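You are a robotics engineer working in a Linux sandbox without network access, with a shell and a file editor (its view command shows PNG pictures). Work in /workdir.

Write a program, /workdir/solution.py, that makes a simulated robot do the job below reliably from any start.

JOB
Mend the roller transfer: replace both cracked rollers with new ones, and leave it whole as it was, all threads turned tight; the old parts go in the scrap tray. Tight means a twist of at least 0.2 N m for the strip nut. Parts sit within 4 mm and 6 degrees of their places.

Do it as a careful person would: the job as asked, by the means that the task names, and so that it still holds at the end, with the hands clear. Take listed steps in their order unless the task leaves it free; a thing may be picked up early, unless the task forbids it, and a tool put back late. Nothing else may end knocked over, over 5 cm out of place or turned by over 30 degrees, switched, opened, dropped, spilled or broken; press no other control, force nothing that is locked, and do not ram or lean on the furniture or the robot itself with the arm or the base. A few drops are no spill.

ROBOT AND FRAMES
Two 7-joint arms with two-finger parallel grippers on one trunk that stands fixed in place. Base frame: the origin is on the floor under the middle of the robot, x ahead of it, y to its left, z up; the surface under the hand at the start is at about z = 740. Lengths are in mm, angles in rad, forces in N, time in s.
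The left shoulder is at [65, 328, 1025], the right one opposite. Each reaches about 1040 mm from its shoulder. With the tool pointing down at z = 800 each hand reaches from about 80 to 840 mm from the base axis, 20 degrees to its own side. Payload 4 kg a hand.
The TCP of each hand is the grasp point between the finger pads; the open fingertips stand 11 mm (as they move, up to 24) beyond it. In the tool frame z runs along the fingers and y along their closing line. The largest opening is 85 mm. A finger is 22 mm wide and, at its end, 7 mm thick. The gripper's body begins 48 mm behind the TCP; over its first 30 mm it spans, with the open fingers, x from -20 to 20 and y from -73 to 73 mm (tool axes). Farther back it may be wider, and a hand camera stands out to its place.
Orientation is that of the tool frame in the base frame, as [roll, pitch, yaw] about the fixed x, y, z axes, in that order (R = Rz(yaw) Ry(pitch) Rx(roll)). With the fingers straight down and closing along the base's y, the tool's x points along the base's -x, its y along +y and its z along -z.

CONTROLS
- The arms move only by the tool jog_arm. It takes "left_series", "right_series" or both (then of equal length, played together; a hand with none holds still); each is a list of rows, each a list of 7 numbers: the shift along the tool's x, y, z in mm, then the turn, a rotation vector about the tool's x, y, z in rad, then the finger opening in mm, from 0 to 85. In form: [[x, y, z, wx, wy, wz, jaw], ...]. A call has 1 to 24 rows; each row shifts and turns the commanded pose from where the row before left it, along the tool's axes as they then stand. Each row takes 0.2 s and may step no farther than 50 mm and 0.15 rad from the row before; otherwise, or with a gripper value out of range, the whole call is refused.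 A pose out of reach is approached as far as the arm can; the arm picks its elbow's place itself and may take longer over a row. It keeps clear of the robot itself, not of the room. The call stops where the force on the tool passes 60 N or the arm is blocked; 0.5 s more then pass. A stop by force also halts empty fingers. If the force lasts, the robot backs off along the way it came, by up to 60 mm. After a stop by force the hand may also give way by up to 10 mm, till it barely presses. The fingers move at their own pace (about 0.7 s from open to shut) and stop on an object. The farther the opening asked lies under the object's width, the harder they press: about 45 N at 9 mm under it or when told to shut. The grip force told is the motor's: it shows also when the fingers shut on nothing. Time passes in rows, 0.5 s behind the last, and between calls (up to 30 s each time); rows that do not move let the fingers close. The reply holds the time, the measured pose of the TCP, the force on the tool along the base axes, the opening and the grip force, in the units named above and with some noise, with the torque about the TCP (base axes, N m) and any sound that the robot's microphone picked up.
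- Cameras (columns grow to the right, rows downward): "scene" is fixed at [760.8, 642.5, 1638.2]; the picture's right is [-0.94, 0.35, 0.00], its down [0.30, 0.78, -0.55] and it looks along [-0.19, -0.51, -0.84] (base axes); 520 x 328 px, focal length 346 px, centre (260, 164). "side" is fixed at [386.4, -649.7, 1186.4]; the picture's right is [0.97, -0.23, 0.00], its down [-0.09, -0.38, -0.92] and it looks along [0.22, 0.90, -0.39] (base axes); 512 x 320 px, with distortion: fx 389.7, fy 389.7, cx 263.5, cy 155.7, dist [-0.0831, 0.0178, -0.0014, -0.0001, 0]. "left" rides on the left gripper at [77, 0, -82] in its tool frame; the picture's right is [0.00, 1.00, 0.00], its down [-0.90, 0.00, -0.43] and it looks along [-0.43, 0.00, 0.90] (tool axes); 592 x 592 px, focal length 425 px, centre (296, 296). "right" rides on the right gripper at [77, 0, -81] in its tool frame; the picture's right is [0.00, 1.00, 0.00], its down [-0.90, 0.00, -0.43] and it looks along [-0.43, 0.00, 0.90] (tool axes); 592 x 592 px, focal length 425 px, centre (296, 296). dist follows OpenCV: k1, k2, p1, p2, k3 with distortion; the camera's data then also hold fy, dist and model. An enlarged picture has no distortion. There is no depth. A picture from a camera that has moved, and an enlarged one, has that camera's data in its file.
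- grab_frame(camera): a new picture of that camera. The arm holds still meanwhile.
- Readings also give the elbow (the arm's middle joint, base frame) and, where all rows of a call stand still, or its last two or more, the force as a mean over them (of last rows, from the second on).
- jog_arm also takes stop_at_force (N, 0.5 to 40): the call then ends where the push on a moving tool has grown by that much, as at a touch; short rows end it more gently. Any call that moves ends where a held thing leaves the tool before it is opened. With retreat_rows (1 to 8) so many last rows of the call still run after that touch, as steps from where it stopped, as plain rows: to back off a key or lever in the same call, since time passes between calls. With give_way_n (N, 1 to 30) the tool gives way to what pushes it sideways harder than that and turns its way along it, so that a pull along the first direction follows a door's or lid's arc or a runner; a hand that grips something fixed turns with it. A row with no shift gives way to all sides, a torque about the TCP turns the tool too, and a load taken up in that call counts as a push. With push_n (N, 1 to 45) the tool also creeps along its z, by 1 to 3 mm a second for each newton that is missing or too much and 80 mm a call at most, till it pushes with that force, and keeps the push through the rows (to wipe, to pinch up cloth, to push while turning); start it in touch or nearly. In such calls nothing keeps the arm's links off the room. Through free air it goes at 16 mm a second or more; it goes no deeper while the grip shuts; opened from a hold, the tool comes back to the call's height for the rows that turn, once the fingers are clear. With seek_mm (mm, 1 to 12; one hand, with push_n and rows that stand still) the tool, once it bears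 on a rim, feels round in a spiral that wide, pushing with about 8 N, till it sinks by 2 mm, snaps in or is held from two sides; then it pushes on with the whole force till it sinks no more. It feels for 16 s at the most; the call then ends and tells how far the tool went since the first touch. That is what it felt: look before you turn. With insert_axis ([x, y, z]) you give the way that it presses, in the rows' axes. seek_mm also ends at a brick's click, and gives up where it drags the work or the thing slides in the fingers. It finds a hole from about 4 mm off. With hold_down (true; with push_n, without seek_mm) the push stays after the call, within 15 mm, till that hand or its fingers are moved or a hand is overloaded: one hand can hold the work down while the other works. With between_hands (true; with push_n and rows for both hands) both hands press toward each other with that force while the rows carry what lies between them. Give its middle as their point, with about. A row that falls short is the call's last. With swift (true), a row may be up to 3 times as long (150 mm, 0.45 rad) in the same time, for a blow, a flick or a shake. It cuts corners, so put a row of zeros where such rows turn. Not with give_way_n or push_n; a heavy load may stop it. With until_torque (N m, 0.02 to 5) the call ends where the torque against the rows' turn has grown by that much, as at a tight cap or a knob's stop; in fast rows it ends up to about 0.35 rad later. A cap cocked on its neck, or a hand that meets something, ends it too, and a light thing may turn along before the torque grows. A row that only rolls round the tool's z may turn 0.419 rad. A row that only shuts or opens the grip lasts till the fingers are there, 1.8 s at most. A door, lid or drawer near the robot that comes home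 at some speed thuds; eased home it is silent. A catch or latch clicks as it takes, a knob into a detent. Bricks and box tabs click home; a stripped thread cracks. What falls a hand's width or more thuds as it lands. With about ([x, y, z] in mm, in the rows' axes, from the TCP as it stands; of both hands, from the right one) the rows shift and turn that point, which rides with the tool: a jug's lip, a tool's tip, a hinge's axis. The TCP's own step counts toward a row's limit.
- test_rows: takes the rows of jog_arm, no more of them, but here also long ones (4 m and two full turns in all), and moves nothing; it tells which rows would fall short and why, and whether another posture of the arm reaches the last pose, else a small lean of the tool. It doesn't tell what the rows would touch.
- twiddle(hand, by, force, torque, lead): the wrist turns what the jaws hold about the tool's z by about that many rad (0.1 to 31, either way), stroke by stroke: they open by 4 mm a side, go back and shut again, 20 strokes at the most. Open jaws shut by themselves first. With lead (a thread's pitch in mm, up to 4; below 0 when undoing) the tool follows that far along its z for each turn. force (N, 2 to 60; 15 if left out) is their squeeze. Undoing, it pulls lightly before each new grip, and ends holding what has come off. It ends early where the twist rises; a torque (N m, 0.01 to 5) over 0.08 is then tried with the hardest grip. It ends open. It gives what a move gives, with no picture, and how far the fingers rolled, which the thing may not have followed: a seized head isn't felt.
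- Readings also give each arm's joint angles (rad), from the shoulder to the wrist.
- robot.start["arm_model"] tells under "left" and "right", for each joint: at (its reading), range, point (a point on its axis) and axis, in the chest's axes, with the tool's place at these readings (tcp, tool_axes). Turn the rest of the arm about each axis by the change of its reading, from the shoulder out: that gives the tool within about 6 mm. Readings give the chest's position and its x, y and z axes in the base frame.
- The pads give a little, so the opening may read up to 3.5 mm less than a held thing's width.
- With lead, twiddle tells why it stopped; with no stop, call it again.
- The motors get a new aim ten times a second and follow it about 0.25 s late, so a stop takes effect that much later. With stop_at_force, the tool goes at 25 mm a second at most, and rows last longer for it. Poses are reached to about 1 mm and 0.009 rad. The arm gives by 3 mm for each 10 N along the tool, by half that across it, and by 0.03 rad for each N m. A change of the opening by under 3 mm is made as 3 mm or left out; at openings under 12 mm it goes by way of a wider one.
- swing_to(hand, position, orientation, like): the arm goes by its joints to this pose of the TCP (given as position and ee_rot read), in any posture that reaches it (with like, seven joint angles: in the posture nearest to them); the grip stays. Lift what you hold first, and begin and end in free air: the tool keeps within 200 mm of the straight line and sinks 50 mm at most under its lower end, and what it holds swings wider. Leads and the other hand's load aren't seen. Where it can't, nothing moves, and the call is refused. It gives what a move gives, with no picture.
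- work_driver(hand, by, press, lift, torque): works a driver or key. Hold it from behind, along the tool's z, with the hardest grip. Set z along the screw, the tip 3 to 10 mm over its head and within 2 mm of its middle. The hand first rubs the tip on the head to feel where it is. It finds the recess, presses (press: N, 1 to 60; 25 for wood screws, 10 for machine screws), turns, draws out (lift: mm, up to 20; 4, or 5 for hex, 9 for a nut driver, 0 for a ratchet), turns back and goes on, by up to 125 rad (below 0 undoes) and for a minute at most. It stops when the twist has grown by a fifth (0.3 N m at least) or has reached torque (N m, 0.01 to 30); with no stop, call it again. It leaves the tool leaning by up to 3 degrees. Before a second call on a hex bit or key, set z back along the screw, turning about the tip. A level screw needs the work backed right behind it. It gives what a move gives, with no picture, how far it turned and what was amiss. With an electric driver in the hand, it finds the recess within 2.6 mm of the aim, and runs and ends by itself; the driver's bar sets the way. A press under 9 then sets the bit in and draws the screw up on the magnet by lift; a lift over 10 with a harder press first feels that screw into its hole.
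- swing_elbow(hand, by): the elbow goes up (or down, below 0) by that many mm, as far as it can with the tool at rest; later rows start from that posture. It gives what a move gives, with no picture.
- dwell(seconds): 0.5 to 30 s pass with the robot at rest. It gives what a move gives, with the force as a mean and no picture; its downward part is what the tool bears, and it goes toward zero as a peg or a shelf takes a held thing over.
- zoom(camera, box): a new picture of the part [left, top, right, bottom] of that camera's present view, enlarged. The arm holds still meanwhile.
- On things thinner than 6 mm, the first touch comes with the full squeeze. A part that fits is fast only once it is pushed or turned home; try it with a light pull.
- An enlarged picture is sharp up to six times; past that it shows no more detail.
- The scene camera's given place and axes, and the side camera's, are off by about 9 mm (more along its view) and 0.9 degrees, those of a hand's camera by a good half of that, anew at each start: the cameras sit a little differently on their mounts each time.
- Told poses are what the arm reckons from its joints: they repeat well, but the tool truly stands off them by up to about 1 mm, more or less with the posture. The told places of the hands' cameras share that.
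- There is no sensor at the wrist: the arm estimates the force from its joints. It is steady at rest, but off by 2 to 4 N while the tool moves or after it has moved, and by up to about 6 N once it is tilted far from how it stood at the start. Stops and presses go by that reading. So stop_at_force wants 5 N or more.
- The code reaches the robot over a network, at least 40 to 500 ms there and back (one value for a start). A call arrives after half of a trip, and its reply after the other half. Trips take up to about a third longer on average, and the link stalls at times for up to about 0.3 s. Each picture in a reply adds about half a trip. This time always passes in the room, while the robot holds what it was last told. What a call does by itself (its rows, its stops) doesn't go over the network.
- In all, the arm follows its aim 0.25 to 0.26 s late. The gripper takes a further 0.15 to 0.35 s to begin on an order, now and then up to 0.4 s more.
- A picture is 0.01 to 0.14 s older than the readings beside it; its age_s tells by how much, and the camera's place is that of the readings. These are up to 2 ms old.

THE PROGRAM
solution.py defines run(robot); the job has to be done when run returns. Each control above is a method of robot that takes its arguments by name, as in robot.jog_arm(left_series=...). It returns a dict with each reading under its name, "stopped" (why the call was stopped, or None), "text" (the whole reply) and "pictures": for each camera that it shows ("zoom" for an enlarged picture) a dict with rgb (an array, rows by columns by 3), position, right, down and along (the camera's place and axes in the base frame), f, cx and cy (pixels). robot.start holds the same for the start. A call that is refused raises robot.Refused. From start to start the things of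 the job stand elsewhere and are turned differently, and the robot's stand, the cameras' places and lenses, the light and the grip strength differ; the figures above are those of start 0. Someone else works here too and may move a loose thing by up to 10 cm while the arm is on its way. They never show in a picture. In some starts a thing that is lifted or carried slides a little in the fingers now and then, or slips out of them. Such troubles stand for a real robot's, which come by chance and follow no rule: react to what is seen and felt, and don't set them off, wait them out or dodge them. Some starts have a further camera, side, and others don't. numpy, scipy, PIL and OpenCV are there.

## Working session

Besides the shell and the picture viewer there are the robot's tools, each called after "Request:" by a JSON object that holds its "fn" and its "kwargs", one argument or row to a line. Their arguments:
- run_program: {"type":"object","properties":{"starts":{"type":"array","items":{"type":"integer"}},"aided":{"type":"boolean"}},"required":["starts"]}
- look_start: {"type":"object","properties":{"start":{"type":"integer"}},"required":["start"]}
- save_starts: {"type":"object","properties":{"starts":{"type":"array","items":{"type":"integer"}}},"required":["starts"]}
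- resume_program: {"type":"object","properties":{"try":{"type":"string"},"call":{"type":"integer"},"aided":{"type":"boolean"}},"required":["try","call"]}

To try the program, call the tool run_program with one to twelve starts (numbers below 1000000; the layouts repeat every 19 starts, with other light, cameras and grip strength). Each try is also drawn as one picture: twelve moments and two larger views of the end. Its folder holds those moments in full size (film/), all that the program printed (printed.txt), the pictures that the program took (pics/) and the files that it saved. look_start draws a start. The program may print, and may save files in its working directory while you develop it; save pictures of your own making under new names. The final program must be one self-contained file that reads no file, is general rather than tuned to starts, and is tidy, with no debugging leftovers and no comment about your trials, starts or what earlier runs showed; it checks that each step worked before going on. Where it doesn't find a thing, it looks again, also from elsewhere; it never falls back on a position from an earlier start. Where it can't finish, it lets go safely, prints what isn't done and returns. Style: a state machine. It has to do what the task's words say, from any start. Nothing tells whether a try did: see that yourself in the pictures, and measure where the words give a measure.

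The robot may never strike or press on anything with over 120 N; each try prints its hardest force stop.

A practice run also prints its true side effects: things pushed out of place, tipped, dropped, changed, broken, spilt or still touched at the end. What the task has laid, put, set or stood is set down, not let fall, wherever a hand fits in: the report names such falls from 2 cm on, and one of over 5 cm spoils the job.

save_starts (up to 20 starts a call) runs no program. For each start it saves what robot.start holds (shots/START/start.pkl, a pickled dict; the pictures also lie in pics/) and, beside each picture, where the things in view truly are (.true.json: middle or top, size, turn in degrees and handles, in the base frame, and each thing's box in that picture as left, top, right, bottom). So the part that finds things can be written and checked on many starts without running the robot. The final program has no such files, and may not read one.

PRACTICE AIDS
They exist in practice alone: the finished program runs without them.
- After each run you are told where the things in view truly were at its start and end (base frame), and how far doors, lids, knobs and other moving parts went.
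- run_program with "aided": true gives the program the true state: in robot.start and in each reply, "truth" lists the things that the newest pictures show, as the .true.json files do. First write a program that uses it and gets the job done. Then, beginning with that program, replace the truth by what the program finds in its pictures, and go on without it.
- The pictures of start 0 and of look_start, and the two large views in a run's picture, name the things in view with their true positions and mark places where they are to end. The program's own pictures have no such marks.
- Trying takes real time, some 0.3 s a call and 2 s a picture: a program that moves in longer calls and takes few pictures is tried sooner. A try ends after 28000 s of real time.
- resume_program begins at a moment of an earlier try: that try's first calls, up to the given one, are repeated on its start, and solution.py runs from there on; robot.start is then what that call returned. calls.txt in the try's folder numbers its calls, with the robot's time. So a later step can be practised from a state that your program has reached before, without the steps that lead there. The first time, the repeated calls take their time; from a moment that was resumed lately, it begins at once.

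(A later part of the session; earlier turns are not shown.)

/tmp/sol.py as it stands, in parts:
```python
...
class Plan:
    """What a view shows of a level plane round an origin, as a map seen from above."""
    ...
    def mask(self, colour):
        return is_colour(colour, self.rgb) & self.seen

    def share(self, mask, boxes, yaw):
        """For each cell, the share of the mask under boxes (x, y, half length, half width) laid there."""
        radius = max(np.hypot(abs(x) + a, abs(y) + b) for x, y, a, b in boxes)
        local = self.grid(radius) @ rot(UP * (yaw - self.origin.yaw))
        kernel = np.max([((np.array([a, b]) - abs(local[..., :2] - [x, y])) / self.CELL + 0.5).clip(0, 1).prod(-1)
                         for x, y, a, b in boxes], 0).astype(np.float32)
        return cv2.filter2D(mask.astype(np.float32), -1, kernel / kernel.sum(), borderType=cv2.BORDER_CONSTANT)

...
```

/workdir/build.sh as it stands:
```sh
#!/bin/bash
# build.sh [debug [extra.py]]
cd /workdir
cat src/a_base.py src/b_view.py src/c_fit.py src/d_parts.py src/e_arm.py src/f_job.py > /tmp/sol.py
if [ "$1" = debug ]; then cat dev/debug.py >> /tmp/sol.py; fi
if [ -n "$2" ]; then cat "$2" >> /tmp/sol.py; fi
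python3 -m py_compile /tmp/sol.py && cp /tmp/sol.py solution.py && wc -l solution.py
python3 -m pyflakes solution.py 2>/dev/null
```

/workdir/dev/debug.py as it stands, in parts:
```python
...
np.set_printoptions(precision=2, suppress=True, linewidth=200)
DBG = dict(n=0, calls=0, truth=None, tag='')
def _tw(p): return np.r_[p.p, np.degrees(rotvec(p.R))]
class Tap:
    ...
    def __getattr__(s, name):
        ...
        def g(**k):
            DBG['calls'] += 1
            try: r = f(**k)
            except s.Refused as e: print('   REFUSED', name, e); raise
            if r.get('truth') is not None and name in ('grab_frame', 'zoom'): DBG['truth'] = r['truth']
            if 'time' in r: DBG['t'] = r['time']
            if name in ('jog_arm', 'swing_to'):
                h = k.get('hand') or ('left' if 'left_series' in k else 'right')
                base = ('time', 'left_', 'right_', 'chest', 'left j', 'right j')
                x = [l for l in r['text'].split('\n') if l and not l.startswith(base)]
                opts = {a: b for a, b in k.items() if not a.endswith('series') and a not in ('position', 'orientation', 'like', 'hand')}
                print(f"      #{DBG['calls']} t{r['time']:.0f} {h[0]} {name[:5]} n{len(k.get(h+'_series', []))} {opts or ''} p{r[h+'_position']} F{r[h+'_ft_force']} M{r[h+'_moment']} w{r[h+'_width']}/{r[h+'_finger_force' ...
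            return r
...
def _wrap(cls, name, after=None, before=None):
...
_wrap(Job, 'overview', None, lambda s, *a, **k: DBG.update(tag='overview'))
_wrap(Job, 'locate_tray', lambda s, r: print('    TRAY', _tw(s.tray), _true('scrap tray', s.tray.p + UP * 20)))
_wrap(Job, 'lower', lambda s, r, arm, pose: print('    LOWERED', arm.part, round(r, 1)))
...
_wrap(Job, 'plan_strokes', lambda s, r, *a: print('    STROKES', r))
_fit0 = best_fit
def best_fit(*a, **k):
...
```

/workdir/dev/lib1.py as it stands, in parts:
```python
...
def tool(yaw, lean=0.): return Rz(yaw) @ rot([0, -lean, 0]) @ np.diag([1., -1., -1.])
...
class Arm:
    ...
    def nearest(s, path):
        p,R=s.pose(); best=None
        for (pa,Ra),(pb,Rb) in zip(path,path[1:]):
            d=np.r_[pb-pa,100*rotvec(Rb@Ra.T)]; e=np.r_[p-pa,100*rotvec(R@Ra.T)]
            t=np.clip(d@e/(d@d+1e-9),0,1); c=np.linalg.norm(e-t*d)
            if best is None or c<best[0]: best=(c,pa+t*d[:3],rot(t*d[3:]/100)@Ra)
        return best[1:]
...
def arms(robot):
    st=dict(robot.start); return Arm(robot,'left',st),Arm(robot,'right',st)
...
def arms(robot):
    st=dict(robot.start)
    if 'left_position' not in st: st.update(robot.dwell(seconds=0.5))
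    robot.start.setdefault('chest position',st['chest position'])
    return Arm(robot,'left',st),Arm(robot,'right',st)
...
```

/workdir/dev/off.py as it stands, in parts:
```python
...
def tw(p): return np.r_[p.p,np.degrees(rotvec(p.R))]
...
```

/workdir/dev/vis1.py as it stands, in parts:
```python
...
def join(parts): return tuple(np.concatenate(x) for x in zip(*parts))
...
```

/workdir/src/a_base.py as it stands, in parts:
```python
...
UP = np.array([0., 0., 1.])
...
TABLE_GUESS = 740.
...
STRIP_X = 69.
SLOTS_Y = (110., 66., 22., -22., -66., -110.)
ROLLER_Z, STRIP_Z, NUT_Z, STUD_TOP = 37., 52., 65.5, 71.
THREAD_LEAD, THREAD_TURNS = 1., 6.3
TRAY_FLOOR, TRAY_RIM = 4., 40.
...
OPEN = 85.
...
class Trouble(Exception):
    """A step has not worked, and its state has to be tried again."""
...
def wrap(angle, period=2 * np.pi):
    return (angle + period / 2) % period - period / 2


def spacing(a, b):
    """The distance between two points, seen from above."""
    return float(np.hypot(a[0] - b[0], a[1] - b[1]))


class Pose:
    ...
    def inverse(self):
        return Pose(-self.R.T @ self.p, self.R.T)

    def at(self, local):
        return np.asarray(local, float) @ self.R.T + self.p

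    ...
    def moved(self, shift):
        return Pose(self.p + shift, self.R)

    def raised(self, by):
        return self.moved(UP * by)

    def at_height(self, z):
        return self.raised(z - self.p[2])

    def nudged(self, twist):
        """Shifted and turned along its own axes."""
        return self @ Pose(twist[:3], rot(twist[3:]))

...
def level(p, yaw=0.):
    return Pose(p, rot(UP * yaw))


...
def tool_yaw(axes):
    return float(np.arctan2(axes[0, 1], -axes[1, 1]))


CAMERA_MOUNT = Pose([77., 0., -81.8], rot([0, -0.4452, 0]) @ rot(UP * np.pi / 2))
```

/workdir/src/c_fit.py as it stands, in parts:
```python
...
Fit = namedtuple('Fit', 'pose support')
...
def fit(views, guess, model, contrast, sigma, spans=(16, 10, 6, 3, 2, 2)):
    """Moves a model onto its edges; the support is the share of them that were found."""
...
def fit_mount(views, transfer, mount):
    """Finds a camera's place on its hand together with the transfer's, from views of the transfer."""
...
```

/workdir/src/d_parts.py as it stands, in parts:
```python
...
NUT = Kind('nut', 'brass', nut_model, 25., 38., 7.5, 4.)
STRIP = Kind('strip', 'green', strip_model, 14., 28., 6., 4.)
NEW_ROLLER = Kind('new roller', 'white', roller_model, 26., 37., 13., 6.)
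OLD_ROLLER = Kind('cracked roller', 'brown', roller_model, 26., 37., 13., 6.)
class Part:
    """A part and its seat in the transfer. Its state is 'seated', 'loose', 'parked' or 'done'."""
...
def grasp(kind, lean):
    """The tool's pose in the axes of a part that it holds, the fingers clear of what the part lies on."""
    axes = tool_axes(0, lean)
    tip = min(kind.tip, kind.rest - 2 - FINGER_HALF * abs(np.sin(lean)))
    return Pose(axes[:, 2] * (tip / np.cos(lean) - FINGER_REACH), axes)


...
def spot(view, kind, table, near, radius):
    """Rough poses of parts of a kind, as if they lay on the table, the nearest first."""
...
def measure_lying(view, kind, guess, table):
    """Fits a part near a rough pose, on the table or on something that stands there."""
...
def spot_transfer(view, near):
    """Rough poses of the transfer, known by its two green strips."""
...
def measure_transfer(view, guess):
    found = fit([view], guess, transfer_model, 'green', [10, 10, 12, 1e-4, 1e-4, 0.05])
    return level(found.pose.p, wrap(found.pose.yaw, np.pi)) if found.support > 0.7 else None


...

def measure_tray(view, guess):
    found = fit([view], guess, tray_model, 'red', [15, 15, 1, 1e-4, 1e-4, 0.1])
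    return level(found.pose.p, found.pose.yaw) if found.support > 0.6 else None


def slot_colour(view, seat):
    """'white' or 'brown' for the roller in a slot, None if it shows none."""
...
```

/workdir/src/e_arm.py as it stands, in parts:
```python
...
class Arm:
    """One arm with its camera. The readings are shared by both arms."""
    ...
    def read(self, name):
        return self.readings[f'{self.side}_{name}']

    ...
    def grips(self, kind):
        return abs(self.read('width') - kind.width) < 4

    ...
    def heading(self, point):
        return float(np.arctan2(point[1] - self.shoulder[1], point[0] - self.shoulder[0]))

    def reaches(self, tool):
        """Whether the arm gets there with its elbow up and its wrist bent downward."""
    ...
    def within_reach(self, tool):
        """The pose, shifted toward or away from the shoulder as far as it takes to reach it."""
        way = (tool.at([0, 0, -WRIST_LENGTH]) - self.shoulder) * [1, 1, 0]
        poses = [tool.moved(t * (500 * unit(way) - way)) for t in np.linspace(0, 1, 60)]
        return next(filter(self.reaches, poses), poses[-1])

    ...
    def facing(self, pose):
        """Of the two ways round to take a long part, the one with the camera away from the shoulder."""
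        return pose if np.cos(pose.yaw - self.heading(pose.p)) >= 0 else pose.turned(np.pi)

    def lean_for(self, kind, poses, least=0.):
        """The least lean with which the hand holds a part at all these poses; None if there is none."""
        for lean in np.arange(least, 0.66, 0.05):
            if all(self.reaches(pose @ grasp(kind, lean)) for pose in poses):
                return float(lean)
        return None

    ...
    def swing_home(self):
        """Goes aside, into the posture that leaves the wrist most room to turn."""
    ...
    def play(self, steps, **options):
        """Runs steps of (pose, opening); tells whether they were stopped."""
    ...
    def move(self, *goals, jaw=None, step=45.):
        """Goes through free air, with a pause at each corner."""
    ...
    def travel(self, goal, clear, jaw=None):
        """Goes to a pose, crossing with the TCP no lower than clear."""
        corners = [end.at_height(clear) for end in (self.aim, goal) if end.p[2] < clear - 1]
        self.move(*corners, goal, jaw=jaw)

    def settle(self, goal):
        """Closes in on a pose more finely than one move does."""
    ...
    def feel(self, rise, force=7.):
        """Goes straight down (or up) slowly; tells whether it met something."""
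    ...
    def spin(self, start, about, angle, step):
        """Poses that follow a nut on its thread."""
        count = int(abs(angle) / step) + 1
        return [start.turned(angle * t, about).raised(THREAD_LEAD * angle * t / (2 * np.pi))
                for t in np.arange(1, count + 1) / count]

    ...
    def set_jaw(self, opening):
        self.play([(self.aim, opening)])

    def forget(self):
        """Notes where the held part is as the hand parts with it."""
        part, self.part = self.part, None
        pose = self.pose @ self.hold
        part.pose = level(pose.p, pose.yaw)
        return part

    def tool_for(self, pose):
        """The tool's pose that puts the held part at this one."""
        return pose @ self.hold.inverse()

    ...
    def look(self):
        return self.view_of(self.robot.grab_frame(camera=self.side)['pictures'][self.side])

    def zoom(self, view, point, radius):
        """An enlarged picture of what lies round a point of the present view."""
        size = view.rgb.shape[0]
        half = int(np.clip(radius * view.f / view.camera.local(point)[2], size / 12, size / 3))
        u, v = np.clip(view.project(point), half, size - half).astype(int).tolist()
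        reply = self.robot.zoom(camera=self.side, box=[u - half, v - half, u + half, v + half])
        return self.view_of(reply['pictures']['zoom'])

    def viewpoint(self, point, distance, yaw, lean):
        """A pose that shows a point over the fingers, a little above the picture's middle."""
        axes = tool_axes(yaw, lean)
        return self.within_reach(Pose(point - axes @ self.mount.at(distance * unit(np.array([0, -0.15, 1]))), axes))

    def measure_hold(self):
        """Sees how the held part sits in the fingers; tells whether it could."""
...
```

```bash
cd /workdir && cat > src/f_job.py <<'E'


# ---------------------------------------------------------------- the job

class Job:
    """The state machine. Each state does one step and returns the state that follows."""

    TRIES = 6
    CARRY_Z = 88.    # over the table: the middle of a carried part
    CLEAR_Z = 125.   # over the table: the TCP of an empty hand on its way

    def __init__(self, robot):
        self.robot = robot
        readings = dict(robot.start)
        self.arms = [Arm(robot, side, readings) for side in ('left', 'right')]
        self.arm = None
        self.table, self.transfer, self.tray = TABLE_GUESS, None, None
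        self.front = None   # a plan of the table in front of the transfer
        sides = (-STRIP_X, STRIP_X)
        self.nuts = [Part(NUT, level([x, 0, NUT_Z]), 'seated') for x in sides]
        self.strips = [Part(STRIP, level([x, 0, STRIP_Z], np.pi / 2), 'seated') for x in sides]
        self.old_rollers, self.new_rollers = [], []

    @property
    def parts(self):
        return self.nuts + self.strips + self.old_rollers + self.new_rollers

    def run(self):
        state, failures = self.go_home, 0
        while state:
            try:
                state, failures = state(), 0
            except (Trouble, self.robot.Refused) as trouble:
                failures += 1
                print(f'{state.__name__}: {trouble}')
                self.let_go()
                if failures >= self.TRIES:
                    state = None
        self.finish()

    # --- states

    def go_home(self):
        for arm in self.arms:
            arm.swing_home()
        return self.find_the_transfer

    def find_the_transfer(self):
        self.transfer = self.search_for(np.array([600., 0., 0.]), spot_transfer, measure_transfer)
        if self.transfer is None:
            raise Trouble('the transfer is not to be seen')
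        return self.calibrate

    def calibrate(self):
        """Calibrates each hand's camera on the transfer, and sees which rollers are cracked."""
        for arm in [self.arm] + [other for other in self.arms if other is not self.arm]:
            if arm.transfer is None:
                view = self.calibrate_camera(self.use(arm))
                seats = [level([0, y, ROLLER_Z]) for y in SLOTS_Y]
                cracked = [seat for seat in seats if slot_colour(view, arm.transfer @ seat) == 'brown']
                if len(cracked) == 2:
                    self.old_rollers = [Part(OLD_ROLLER, seat, 'seated') for seat in cracked]
                    self.new_rollers = [Part(NEW_ROLLER, seat, 'loose') for seat in cracked]
        if not self.old_rollers:
            self.arm.transfer = None
            raise Trouble('it is not plain which two rollers are cracked')
        return self.take_stock

    def take_stock(self):
        """Finds the new rollers and the tray before anything is taken apart."""
        for part in self.new_rollers:
            if part.pose is None:
                self.locate(part)
        self.locate_tray()
        return self.take_off_nut

    def take_off_nut(self):
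        return self.take_off_nut if self.take_off(self.nuts, self.unscrew) else self.take_off_strip

    def take_off_strip(self):
        return self.take_off_strip if self.take_off(self.strips, self.lift_strip) else self.scrap_roller

    def take_off(self, parts, loosen):
        """Takes the next of these parts off the transfer and lays it on the table; False if none is left."""
        part = next((part for part in parts if part.state in ('seated', 'loose')), None)
        if part is None:
            return False
        arm = self.arm_for(self.transfer.at(part.seat.p))
        self.survey_front(arm)
        if part.state == 'seated' or self.on_seat(part, self.locate(part, arm)):
            loosen(self.use(arm), part)
        elif not self.clear_of_transfer(part):
            self.pick_up(part, self.arm)
        if self.arm.part:
            self.park(self.arm)
        part.state = 'parked'
        return True

    def scrap_roller(self):
        part = next((part for part in self.old_rollers if part.state != 'done'), None)
        if part is None:
            return self.fit_roller
        lane = self.free_lane(self.locate_tray())
        arm = self.use(self.arm_for(self.tray.p))
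        if part.state == 'seated':
            pose = arm.facing(arm.transfer @ part.seat)
            self.take(arm, part, pose, self.lean(arm, part.kind, [pose, arm.facing(lane)]))
        else:
            self.locate(part, arm)
            self.pick_up(part, arm, lane)
        for _ in range(3):
            self.carry(arm, arm.facing(lane).at_height(self.table + self.CARRY_Z))
            seen = measure_tray(arm.look(), self.tray, least=0.45)
            if seen and spacing(seen.p, self.tray.p) < 6:
                self.set_down(arm, arm.facing(lane), slack=30)
                part.state = 'done'
                return self.scrap_roller
            lane = self.free_lane(self.locate_tray(arm))
        raise Trouble('the scrap tray does not stay where it was seen')

    def fit_roller(self):
        part = next((part for part in self.new_rollers if part.state != 'done'), None)
        if part is None:
            return self.fit_strip
        if not self.on_seat(part, self.locate(part)):
            arm = self.arm
            seat = arm.facing(arm.transfer @ part.seat)
            self.pick_up(part, arm, seat)
            self.insert(arm, seat, 24, [(0, 0, 0), (1.5, 0, 0), (-1.5, 0, 0), (0, 2, 0), (0, -2, 0)])
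            self.release(arm)
            self.check_seated(arm, part)
        part.state = 'done'
        return self.fit_roller

    def fit_strip(self):
        part = next((part for part in self.strips[::-1] if part.state != 'done'), None)
        if part is None:
            return self.fit_nut
        arm = self.arm_for(self.transfer.at(part.seat.p))
        if not self.on_seat(part, self.locate(part, arm)):
            seat = arm.facing(self.seat_of(arm, part))
            self.pick_up(part, arm, seat, least_lean=0.3)
            self.insert(arm, seat, 29, search_pattern(0.012))
            self.release(arm)
            self.check_seated(arm, part)
        part.state = 'done'
        return self.fit_strip

    def fit_nut(self):
        part = next((part for part in self.nuts[::-1] if part.state != 'done'), None)
        if part is None:
            return self.inspect
        arm = self.arm_for(self.transfer.at(part.seat.p))
        seat = self.seat_of(arm, part)
        lean, stroke = self.plan_strokes(arm, seat)
        start = level(seat.p + UP * THREAD_LEAD * THREAD_TURNS, arm.heading(seat.p) + stroke / 2)
        if self.on_seat(part, self.locate(part, arm)):
            self.reach_round(self.use(arm), NUT, start.at_height(part.pose.p[2]) @ grasp(NUT, lean))
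        else:
            self.pick_up(part, arm, start, least_lean=lean)
            self.insert(arm, start, 11, search_pattern(0))
            arm.forget()
        self.screw_on(arm, part.pose.p, stroke)
        if not self.sits(arm, part):
            self.unscrew(arm, part)
            raise Trouble(f'the {part} got tight before it was down')
        part.state = 'done'
        return self.fit_nut

    def inspect(self):
        return None

    # --- the hands

    def arm_for(self, point):
        return min(self.arms, key=lambda arm: spacing(arm.shoulder, point))

    def use(self, arm):
        """Clears the other arm out of this one's way."""
        if self.arm not in (None, arm):
            self.send_home(self.arm)
        self.arm = arm
        return arm

    def send_home(self, arm):
        if arm.aim.p[2] < self.table + 200:
            arm.travel(arm.within_reach(arm.aim.at_height(self.table + 200)), self.table + self.CLEAR_Z)
        arm.swing_home()

    def lean(self, arm, kind, poses, least=0.):
        carried = [pose.at_height(max(pose.p[2], self.table + self.CARRY_Z)) for pose in poses]
        lean = arm.lean_for(kind, poses + carried, least)
        if lean is None:
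            raise Trouble(f'the {arm.side} hand does not reach far enough with the {kind.name}')
        return lean

    def let_go(self):
        """After trouble: lays down what is held, and lifts the hand clear."""
        arm = self.arm
        for _ in range(3 if arm else 0):
            try:
                if arm.part:
                    self.park(arm)
                elif arm.pose.p[2] < self.table + self.CLEAR_Z - 5:
                    arm.set_jaw(min(max(arm.read('width'), arm.jaw, 20) + 10, OPEN))
                    arm.feel(self.table + self.CLEAR_Z - arm.pose.p[2], 15)
                if arm.wrist_flipped:
                    self.send_home(arm)
                return
            except (Trouble, self.robot.Refused) as trouble:
                print(f'letting go: {trouble}')

    def finish(self):
        try:
            self.use(None)
        except (Trouble, self.robot.Refused) as trouble:
            print(f'clearing the hands: {trouble}')
        undone = [str(part) for part in self.parts if part.state != 'done']
        print('Not done: ' + ', '.join(undone) if undone else 'The transfer is mended.')

    # --- looking

    def calibrate_camera(self, arm):
        """Looks at the transfer from several sides; returns the view from straight above."""
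        middle = self.transfer.at([0, 0, STRIP_Z])
        views = []
        for turn, lean, distance in ((0, 0.45, 310), (1.3, 0.7, 270), (1.3, 0, 260), (0, 0, 250),
                                     (-1.3, 0, 260), (-1.3, 0.7, 270), (0, 0.45, 220)):
            pose = arm.viewpoint(middle, distance, arm.heading(middle) + turn, lean)
            arm.travel(pose, self.table + self.CLEAR_Z, jaw=OPEN)
            views.append(arm.look())
        sigma = [10, 10, 12, 1e-4, 1e-4, 0.05]
        rough = fit(views[:1], self.transfer, transfer_model, 'green', sigma, (24, 16, 8, 4, 2))
        found, mount = fit_mount(views, rough.pose, CAMERA_MOUNT)
        if found.support < 0.8:
            raise Trouble(f'the views of the {arm.side} camera do not agree')
        arm.mount, arm.transfer = mount, found.pose
        self.transfer, self.table = found.pose, found.pose.p[2]
        tops = self.transfer.at([[[x, y, ROLLER_Z + 13] for x in range(-40, 41, 5)] for y in SLOTS_Y])
        colours = np.median(views[0].colours(tops), 1)
        gain = 200 / np.median(colours[np.argsort(colours[:, 2])[3:]], 0)
        arm.gain = arm.gain * gain
        views[0].rgb *= gain
        return views[0]

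    def overview(self, point, arm=None):
        """A view down on a point of the table, from high up."""
        arm = self.use(arm or self.arm_for(point))
        pose = arm.viewpoint(np.array([point[0], point[1], self.table]), 380, 0, 0.3)
        arm.travel(pose, self.table + self.CLEAR_Z, jaw=None if arm.part else OPEN)
        return arm.look()

    def search(self, near, find, arm=None):
        """Looks the table over, beginning at a point, until find(view, point) gives something."""
        middle = near if self.transfer is None else self.transfer.p
        grid = [(middle[0] + x, middle[1] + y) for x in (20, -170) for y in (-480, -240, 0, 240, 480)]
        first = (np.clip(near[0], middle[0] - 170, middle[0] + 60), near[1])
        for x, y in [first] + sorted(grid, key=lambda point: spacing(point, near)):
            point = np.array([x, y, self.table])
            found = find(self.overview(point, arm), point)
            if found is not None:
                return found
        return None

    def search_for(self, near, spot_it, measure_it, arm=None):
        """Searches for a big thing, and measures it once it is in the middle of the view."""
        def find(view, point):
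            for _ in range(3):
                rough = next(iter(spot_it(view, point)), None)
                if rough is None:
                    break
                if spacing(rough.p, point) < 50:
                    return measure_it(view, rough)
                point = rough.p
                view = self.overview(point, arm)
            return None

        return self.search(near, find, arm)

    def beside_transfer(self, arm):
        """The table beyond the transfer's end, on an arm's side."""
        return self.transfer.p + [0, 300 * np.sign(arm.shoulder[1]), 0]

    def locate_tray(self, arm=None):
        """Finds the tray; returns a plan of it."""
        def measure(view, rough):
            pose = measure_tray(view, rough)
            return pose and Plan(view, pose.raised(TRAY_FLOOR + OLD_ROLLER.rest), 110)

        near = self.tray.p if self.tray else self.beside_transfer(self.arms[0])
        plan = self.search_for(near, spot_tray, measure, arm)
        if plan is None:
            raise Trouble('the scrap tray is not to be seen')
        self.tray = plan.origin.at_height(self.table)
        return plan

    def free_lane(self, plan):
        """Where in the tray an old roller has most room."""
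        local, red = plan.origin.local(plan.points), plan.mask('red')
        lanes = [red[(abs(local[..., 0]) < 60) & (abs(local[..., 1] - y) < 28)].mean() for y in (-24, 24)]
        return plan.origin @ level([0, 24 if lanes[1] > lanes[0] else -24, 0])

    def survey_front(self, arm):
        middle = self.transfer.at([-170, 0, 0])
        self.front = Plan(self.overview(middle, arm), level(middle, self.transfer.yaw), 300)

    def free_place(self, arm):
        """Where the held part can lie in front of the transfer, with room for the fingers."""
        part, side = arm.part, np.sign(arm.part.seat.p[0])
        if part.kind is NUT:
            wanted, box = level([-125, -45 * side, NUT.rest]), (0, 0, 24, 34)
        else:
            wanted = level([-190 + 20 * side, 0, part.kind.rest], np.pi / 2)
            box = (0, 0, 152 if part.kind is STRIP else 82, 27)
        wanted = arm.facing(arm.transfer @ wanted)
        taken = self.front.seen & ~self.front.mask('wood')
        taken = cv2.morphologyEx(taken.astype(np.uint8), cv2.MORPH_OPEN, np.ones((3, 3)))
        cost = (np.linalg.norm((self.front.points - wanted.p)[..., :2], axis=-1)
                + 2e4 * self.front.share(taken, [box], wanted.yaw)
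                + 300 * (1 - self.front.share(self.front.seen, [box], wanted.yaw)))
        for cell in np.argsort(cost, None)[:4000:5]:
            place = level(self.front.points.reshape(-1, 3)[cell], wanted.yaw).at_height(wanted.p[2])
            if arm.reaches(arm.tool_for(place)):
                return place
        return wanted

    def is_taken(self, part, pose):
        """Whether what lies at a pose is known to be another part."""
        others = [other.pose for other in self.parts if other is not part and other.kind is part.kind and other.pose]
        if part.kind is NEW_ROLLER:
            others += [self.transfer @ level([0, y, ROLLER_Z]) for y in SLOTS_Y if y != part.seat.p[1]]
        return any(np.linalg.norm(other.p - pose.p) < 12 for other in others)

    def candidates(self, view, part, near, radius):
        """Fits of what may be the part, the good ones first and among them the nearest."""
        fits = [measure_lying(view, part.kind, rough, self.table)
                for rough in spot(view, part.kind, self.table, near, radius)]
        return sorted((found for found in fits if not self.is_taken(part, found.pose)),
                      key=lambda found: (-min(found.support, 0.7), spacing(found.pose.p, near)))

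    def look_closely(self, part, guess, arm=None):
        """Measures a part from just over where it is thought to lie; None if it is not there."""
        kind = part.kind
        for _ in range(3):
            arm = self.use(arm if arm and spacing(arm.shoulder, guess.p) < 800 else self.arm_for(guess.p))
            guess = level(guess.p, self.transfer.yaw) if kind is NUT else arm.facing(level(guess.p, guess.yaw))
            hover = arm.within_reach((guess @ grasp(kind, 0.3)).raised(125))
            arm.travel(hover, self.table + self.CLEAR_Z, jaw=OPEN)
            view = arm.look()
            found = measure_lying(view, kind, guess, self.table)
            if found.support < 0.75 or self.is_taken(part, found.pose):
                found = next(iter(self.candidates(view, part, guess.p, 200)), Fit(guess, 0.))
            if found.support < 0.6:
                return None
            off, guess = spacing(found.pose.p, guess.p), found.pose
            if off < 20:
                break
        if kind is NUT:
            found = measure_lying(arm.zoom(view, guess.p, 24), kind, guess, self.table)
        return found.pose if found.support > 0.6 else None

    def locate(self, part, arm=None):
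        """Finds a loose part: where it was last, or else anywhere on the table."""
        def find(view, point):
            for rough, _ in self.candidates(view, part, point, 320)[:2]:
                pose = self.look_closely(part, rough)
                if pose:
                    return pose
            return None

        pose = part.pose
        if pose and pose.p[2] > self.table + NUT_Z + 15:
            pose = pose.at_height(self.table + part.kind.rest)
        pose = pose and self.look_closely(part, pose, arm)
        pose = pose or self.search(part.pose.p if part.pose else self.beside_transfer(self.arms[1]), find)
        if pose is None:
            raise Trouble(f'the {part} is not to be seen')
        part.pose = pose
        return pose

    def seat_of(self, arm, part):
        seat = arm.transfer @ part.seat
        return seat if part.felt_seat is None else seat.moved((part.felt_seat - seat.p) * [1, 1, 0])

    def note_seat(self, arm, part, tool):
        """Keeps where the held part was while it still sat on its stud."""
        felt = (tool @ arm.hold).p
        if spacing(felt, arm.transfer.at(part.seat.p)) < 3:
            part.felt_seat = felt

    def on_seat(self, part, pose, play=None):
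        """Whether a pose is that of a part in its place, or of a nut anywhere on its stud."""
        off = (self.arm.transfer @ part.seat).local(pose.p)
        if part.kind is NUT:
            return np.hypot(*off[:2]) < 3 and -5 < off[2] < (play or 17)
        askew = np.linalg.norm(np.cross(pose.R[:, 0], (self.arm.transfer @ part.seat).R[:, 0]))
        return np.hypot(*off[:2]) < 3 and abs(off[2]) < 4.5 and askew < 0.04

    def clear_of_transfer(self, part):
        return (abs(self.transfer.local(part.pose.p)[:2]) > [105, 205]).any() and part.pose.p[2] < self.table + 20

    def sits(self, arm, part):
        """Looks whether a part is down in its place."""
        part.pose = arm.transfer @ part.seat
        pose = self.look_closely(part, part.pose, arm)
        return pose is not None and self.on_seat(part, pose, play=4)

    def check_seated(self, arm, part):
        if not self.sits(arm, part):
            raise Trouble(f'the {part} does not sit in its place')

    # --- handling

    def reach_round(self, arm, kind, tool):
        """Brings the open fingers down round a part and shuts them."""
        arm.travel(tool.raised(28), self.table + self.CLEAR_Z, jaw=kind.opening)
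        if arm.feel(-28) and arm.pose.p[2] > tool.p[2] + 3:
            raise Trouble(f'the fingers met something on their way to the {kind.name}')
        arm.set_jaw(0)
        if not arm.grips(kind):
            raise Trouble(f'the fingers did not get hold of the {kind.name}')

    def take(self, arm, part, pose, lean):
        """Grips a part and lifts it free; returns where the tool gripped it."""
        grip = grasp(part.kind, lean)
        self.reach_round(arm, part.kind, pose @ grip)
        gripped = arm.pose
        arm.part, arm.hold, part.state = part, grip.inverse(), 'loose'
        if arm.feel(29, 25):
            arm.forget()
            raise Trouble(f'the {part} does not come free')
        return gripped

    def pick_up(self, part, arm, target=None, least_lean=0.):
        """Takes a part that has just been found, in a grip that will also do at the target."""
        self.use(arm)
        pose = level(part.pose.p, self.transfer.yaw if part.kind is NUT else part.pose.yaw)
        pose = arm.facing(pose)
        target = pose if target is None else target if part.kind is NUT else arm.facing(target)
        self.take(arm, part, pose, self.lean(arm, part.kind, [pose, target], least_lean))

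    def carry(self, arm, pose):
        arm.travel(arm.tool_for(pose), arm.tool_for(pose.at_height(self.table + self.CARRY_Z)).p[2])

    def lower(self, arm, pose):
        """Lowers the held part till it touches; returns how far over a pose it stays."""
        arm.feel(pose.p[2] - 4 - (arm.pose @ arm.hold).p[2])
        return (arm.pose @ arm.hold).p[2] - pose.p[2]

    def release(self, arm):
        part = arm.forget()
        arm.set_jaw(part.kind.opening)
        arm.move(arm.aim.raised(30))

    def set_down(self, arm, pose, slack=7.):
        self.carry(arm, pose.raised(slack + 16))
        arm.measure_hold()
        arm.move(arm.tool_for(pose.raised(slack + 12)))
        if self.lower(arm, pose) > slack:
            arm.move(arm.aim.raised(20))
            raise Trouble(f'something is in the way under the {arm.part}')
        self.release(arm)

    def park(self, arm):
        """Lays the held part on the table in front of the transfer."""
        self.set_down(arm, self.free_place(arm))

    def insert(self, arm, seat, above, offsets):
        """Lowers the held part into its seat; where it meets something, tries a little aside."""
        self.carry(arm, seat.raised(above + 4))
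        for x, y, yaw in offsets:
            arm.measure_hold()
            arm.settle(arm.tool_for(seat.nudged([x, y, above, 0, 0, yaw])))
            if self.lower(arm, seat) < 4.2:
                return
            arm.move(arm.tool_for(seat.raised(above + 4)), step=10)
        raise Trouble(f'the {arm.part} does not go into its place')

    def lift_strip(self, arm, part):
        pose = arm.facing(arm.transfer @ part.seat)
        gripped = self.take(arm, part, pose, self.lean(arm, STRIP, [pose], 0.3))
        if arm.measure_hold():
            self.note_seat(arm, part, gripped)

    # --- the nuts

    def plan_strokes(self, arm, seat):
        """The lean and the widest stroke with which an arm can turn a nut."""
        for lean, stroke in ((0, 1.5), (0.15, 0.75), (0.3, 0.75), (0.3, 0.5), (0.45, 0.5), (0.6, 0.25)):
            ends = [level(seat.p + UP * 20, arm.heading(seat.p) + side * stroke * np.pi / 2) for side in (-1, 0, 1)]
            if all(arm.reaches(end @ grasp(NUT, lean)) for end in ends):
                return lean, stroke * np.pi
        raise Trouble('a nut is out of reach')

    def turn_back(self, arm, start, about, angle):
        """Opens at start, turns the empty fingers round the nut and shuts them again."""
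        poses = [pose.at_height(start.p[2]) for pose in arm.spin(start, about, angle, 0.44)]
        arm.play([(start, 0), (start, NUT.opening)] + [(pose, NUT.opening) for pose in poses]
                 + [(poses[-1], NUT.opening), (poses[-1], 0)], swift=True)
        if not arm.grips(NUT):
            raise Trouble('the fingers have lost the nut')

    def unscrew(self, arm, part):
        seat = arm.transfer @ part.seat
        lean, stroke = self.plan_strokes(arm, seat)
        grip = grasp(NUT, lean)
        height = seat.p[2] if part.state == 'seated' else part.pose.p[2]
        self.reach_round(arm, NUT, level(seat.p, arm.heading(seat.p) - stroke / 2).at_height(height) @ grip)
        part.pose, part.state = seat, 'loose'
        for _ in range(int((THREAD_TURNS + 3) * 2 * np.pi / stroke)):
            poses = arm.spin(arm.aim, seat.p, stroke, 0.44)
            end = poses[-1]
            if arm.play([(pose, 0) for pose in poses + [end, end.raised(4.5)]], swift=True):
                raise Trouble(f'the {part} does not turn')
            if arm.pose.p[2] > end.p[2] + 3:
                arm.move(end)
                on_stud = arm.pose
                arm.part, arm.hold = part, grip.inverse()
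                if not arm.feel(14, 12):
                    if arm.measure_hold():
                        self.note_seat(arm, part, on_stud)
                    return
                arm.part = None
            self.turn_back(arm, end, seat.p, -stroke)
        raise Trouble(f'the {part} does not come off')

    def screw_on(self, arm, about, stroke):
        """Turns the gripped nut, which sits on its stud, until it is tight."""
        first, turned = tool_yaw(arm.aim.R), 0.
        while turned < (THREAD_TURNS + 3) * 2 * np.pi:
            push = 1.5 if turned < 2.5 * np.pi else 0.
            poses = arm.spin(arm.aim.raised(-push), about, -stroke, 0.145)
            stopped = arm.play([(pose, 0) for pose in poses], until_torque=0.3)
            angle = (first - tool_yaw(arm.aim.R) + 0.5) % (2 * np.pi) - 0.5
            turned += angle
            self.turn_back(arm, arm.aim.raised(push), about, angle)
            if stopped and self.tighten(arm, about):
                arm.set_jaw(NUT.opening)
                arm.move(arm.aim.raised(30))
                return
            angle = wrap(first - tool_yaw(arm.aim.R))
            if abs(angle) > 0.1:
                self.turn_back(arm, arm.aim, about, angle)
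        raise Trouble('the nut does not get tight')

    def tighten(self, arm, about):
        """Turns the nut on in small steps; tells whether the twist has shown it to be tight."""
        twists = []
        for _ in range(22):
            arm.play([(pose, 0) for pose in arm.spin(arm.aim, about, -0.05, 0.1)])
            twists.append(arm.read('moment')[2])
            if min(twists[-2:]) > 0.48 and len(twists) > 1:
                return True
        return np.median(twists[-5:]) > 0.4


def search_pattern(yaw):
    """Offsets (x, y, yaw) to try round a stud, the nearest first."""
    offsets = [(0, 0, 0)] + [(0, 0, turn * yaw) for turn in (1, -1, 2, -2) if yaw]
    for radius, count in ((1.5, 6), (3., 10)):
        offsets += [(radius * np.cos(a), radius * np.sin(a), 0) for a in np.arange(count) * 2 * np.pi / count]
    return offsets


def run(robot):
    Job(robot).run()
E
python3 - <<'E'
def sub(path, old, new, count=1):
    s=open(path).read()
    assert s.count(old)>=1, (path, old)
    open(path,'w').write(s.replace(old,new,count))
sub('/workdir/src/d_parts.py','''def measure_tray(view, guess):
    found = fit([view], guess, tray_model, 'red', [15, 15, 1, 1e-4, 1e-4, 0.1])
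    return level(found.pose.p, found.pose.yaw) if found.support > 0.6 else None''','''def measure_tray(view, guess, least=0.6):
    found = fit([view], guess, tray_model, 'red', [15, 15, 1, 1e-4, 1e-4, 0.1])
    return level(found.pose.p, found.pose.yaw) if found.support > least else None''')
sub('/workdir/dev/debug.py',"""(r[h+'_joint angles'] if name == 'swing_to' else '')""","""'q', ' '.join('%.1f' % a for a in r[h+'_joint angles'])""")
sub('/workdir/dev/debug.py',"""lambda s, r: print('    TRAY',""","""lambda s, r, *a: print('    TRAY',""")
sub('/workdir/dev/debug.py',"""_fit0 = best_fit""","""_wrap(Job, 'free_place', lambda s, r, arm: print('    PLACE', s.transfer.local(r.p)))
_wrap(Job, 'tighten', lambda s, r, arm, *a: print('    TIGHT', r, arm.read('moment')[2]))
_fit0 = best_fit""")
# the tool echoes the prints: keep the long log in a file, print only the gist
s=open('/workdir/dev/debug.py').read()
s=s.replace("DBG = dict(n=0","""import builtins
def print(*a):
    t = ' '.join(str(x) for x in a)
    with open('log.txt', 'a') as f: f.write(t + '\\n')
    if not t.startswith((' ', 'STATE')): builtins.print(t)
DBG = dict(n=0""")
open('/workdir/dev/debug.py','w').write(s)
E
./build.sh debug; python3 - <<'E'
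exec(open('/workdir/dev/off.py').read())
# offline checks on saved views
for run in ('011_start0','011_start3','011_start9'):
    for v in views(run,'overview'):
        if v.transfer is None:
            t=time.time(); r=spot_transfer(v,np.array([600,0,740.])); print(v.name,[tw(x) for x in r[:2]], r and measure_transfer(v,r[0]) and 'ok',round(time.time()-t,1))
E
```

```text
1392 solution.py
011_start0 v001 [array([626.,  82., 740.,   0.,   0.,   0.]), array([616.,   4., 740.,   0.,   0.,  -6.])] None 2.7
011_start0 v002 [array([626.,  82., 740.,   0.,   0.,   0.]), array([616.,   2., 740.,   0.,   0.,  -6.])] None 2.5
011_start0 v003 [array([486.,  64., 740.,   0.,   0.,   0.]), array([624.,  64., 740.,   0.,   0.,   0.])] None 2.5
011_start0 v004 [] [] 0.1
011_start0 v005 [array([624., 152., 740.,   0.,   0.,   0.]), array([488., 152., 740.,   0.,   0.,   0.])] ok 2.3
011_start3 v001 [array([672.,  -4., 740.,   0.,   0.,   0.]), array([804.,  -6., 740.,   0.,   0.,   0.])] ok 2.5
011_start9 v001 [array([566.,  86., 740.,   0.,   0.,   0.]), array([576.,  -8., 740.,   0.,   0.,   6.])] None 2.2
011_start9 v002 [array([566.,  88., 740.,   0.,   0.,   0.]), array([576., 158., 740.,   0.,   0.,  -6.])] None 2.3
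011_start9 v003 [array([426.,  68., 740.,   0.,   0.,   0.]), array([564.,  68., 740.,   0.,   0.,   0.])] None 2.2
011_start9 v004 [] [] 0.1
011_start9 v005 [array([566., 152., 740.,   0.,   0.,   0.]), array([702., 162., 740.,   0.,   0.,   0.])] ok 2.7
```

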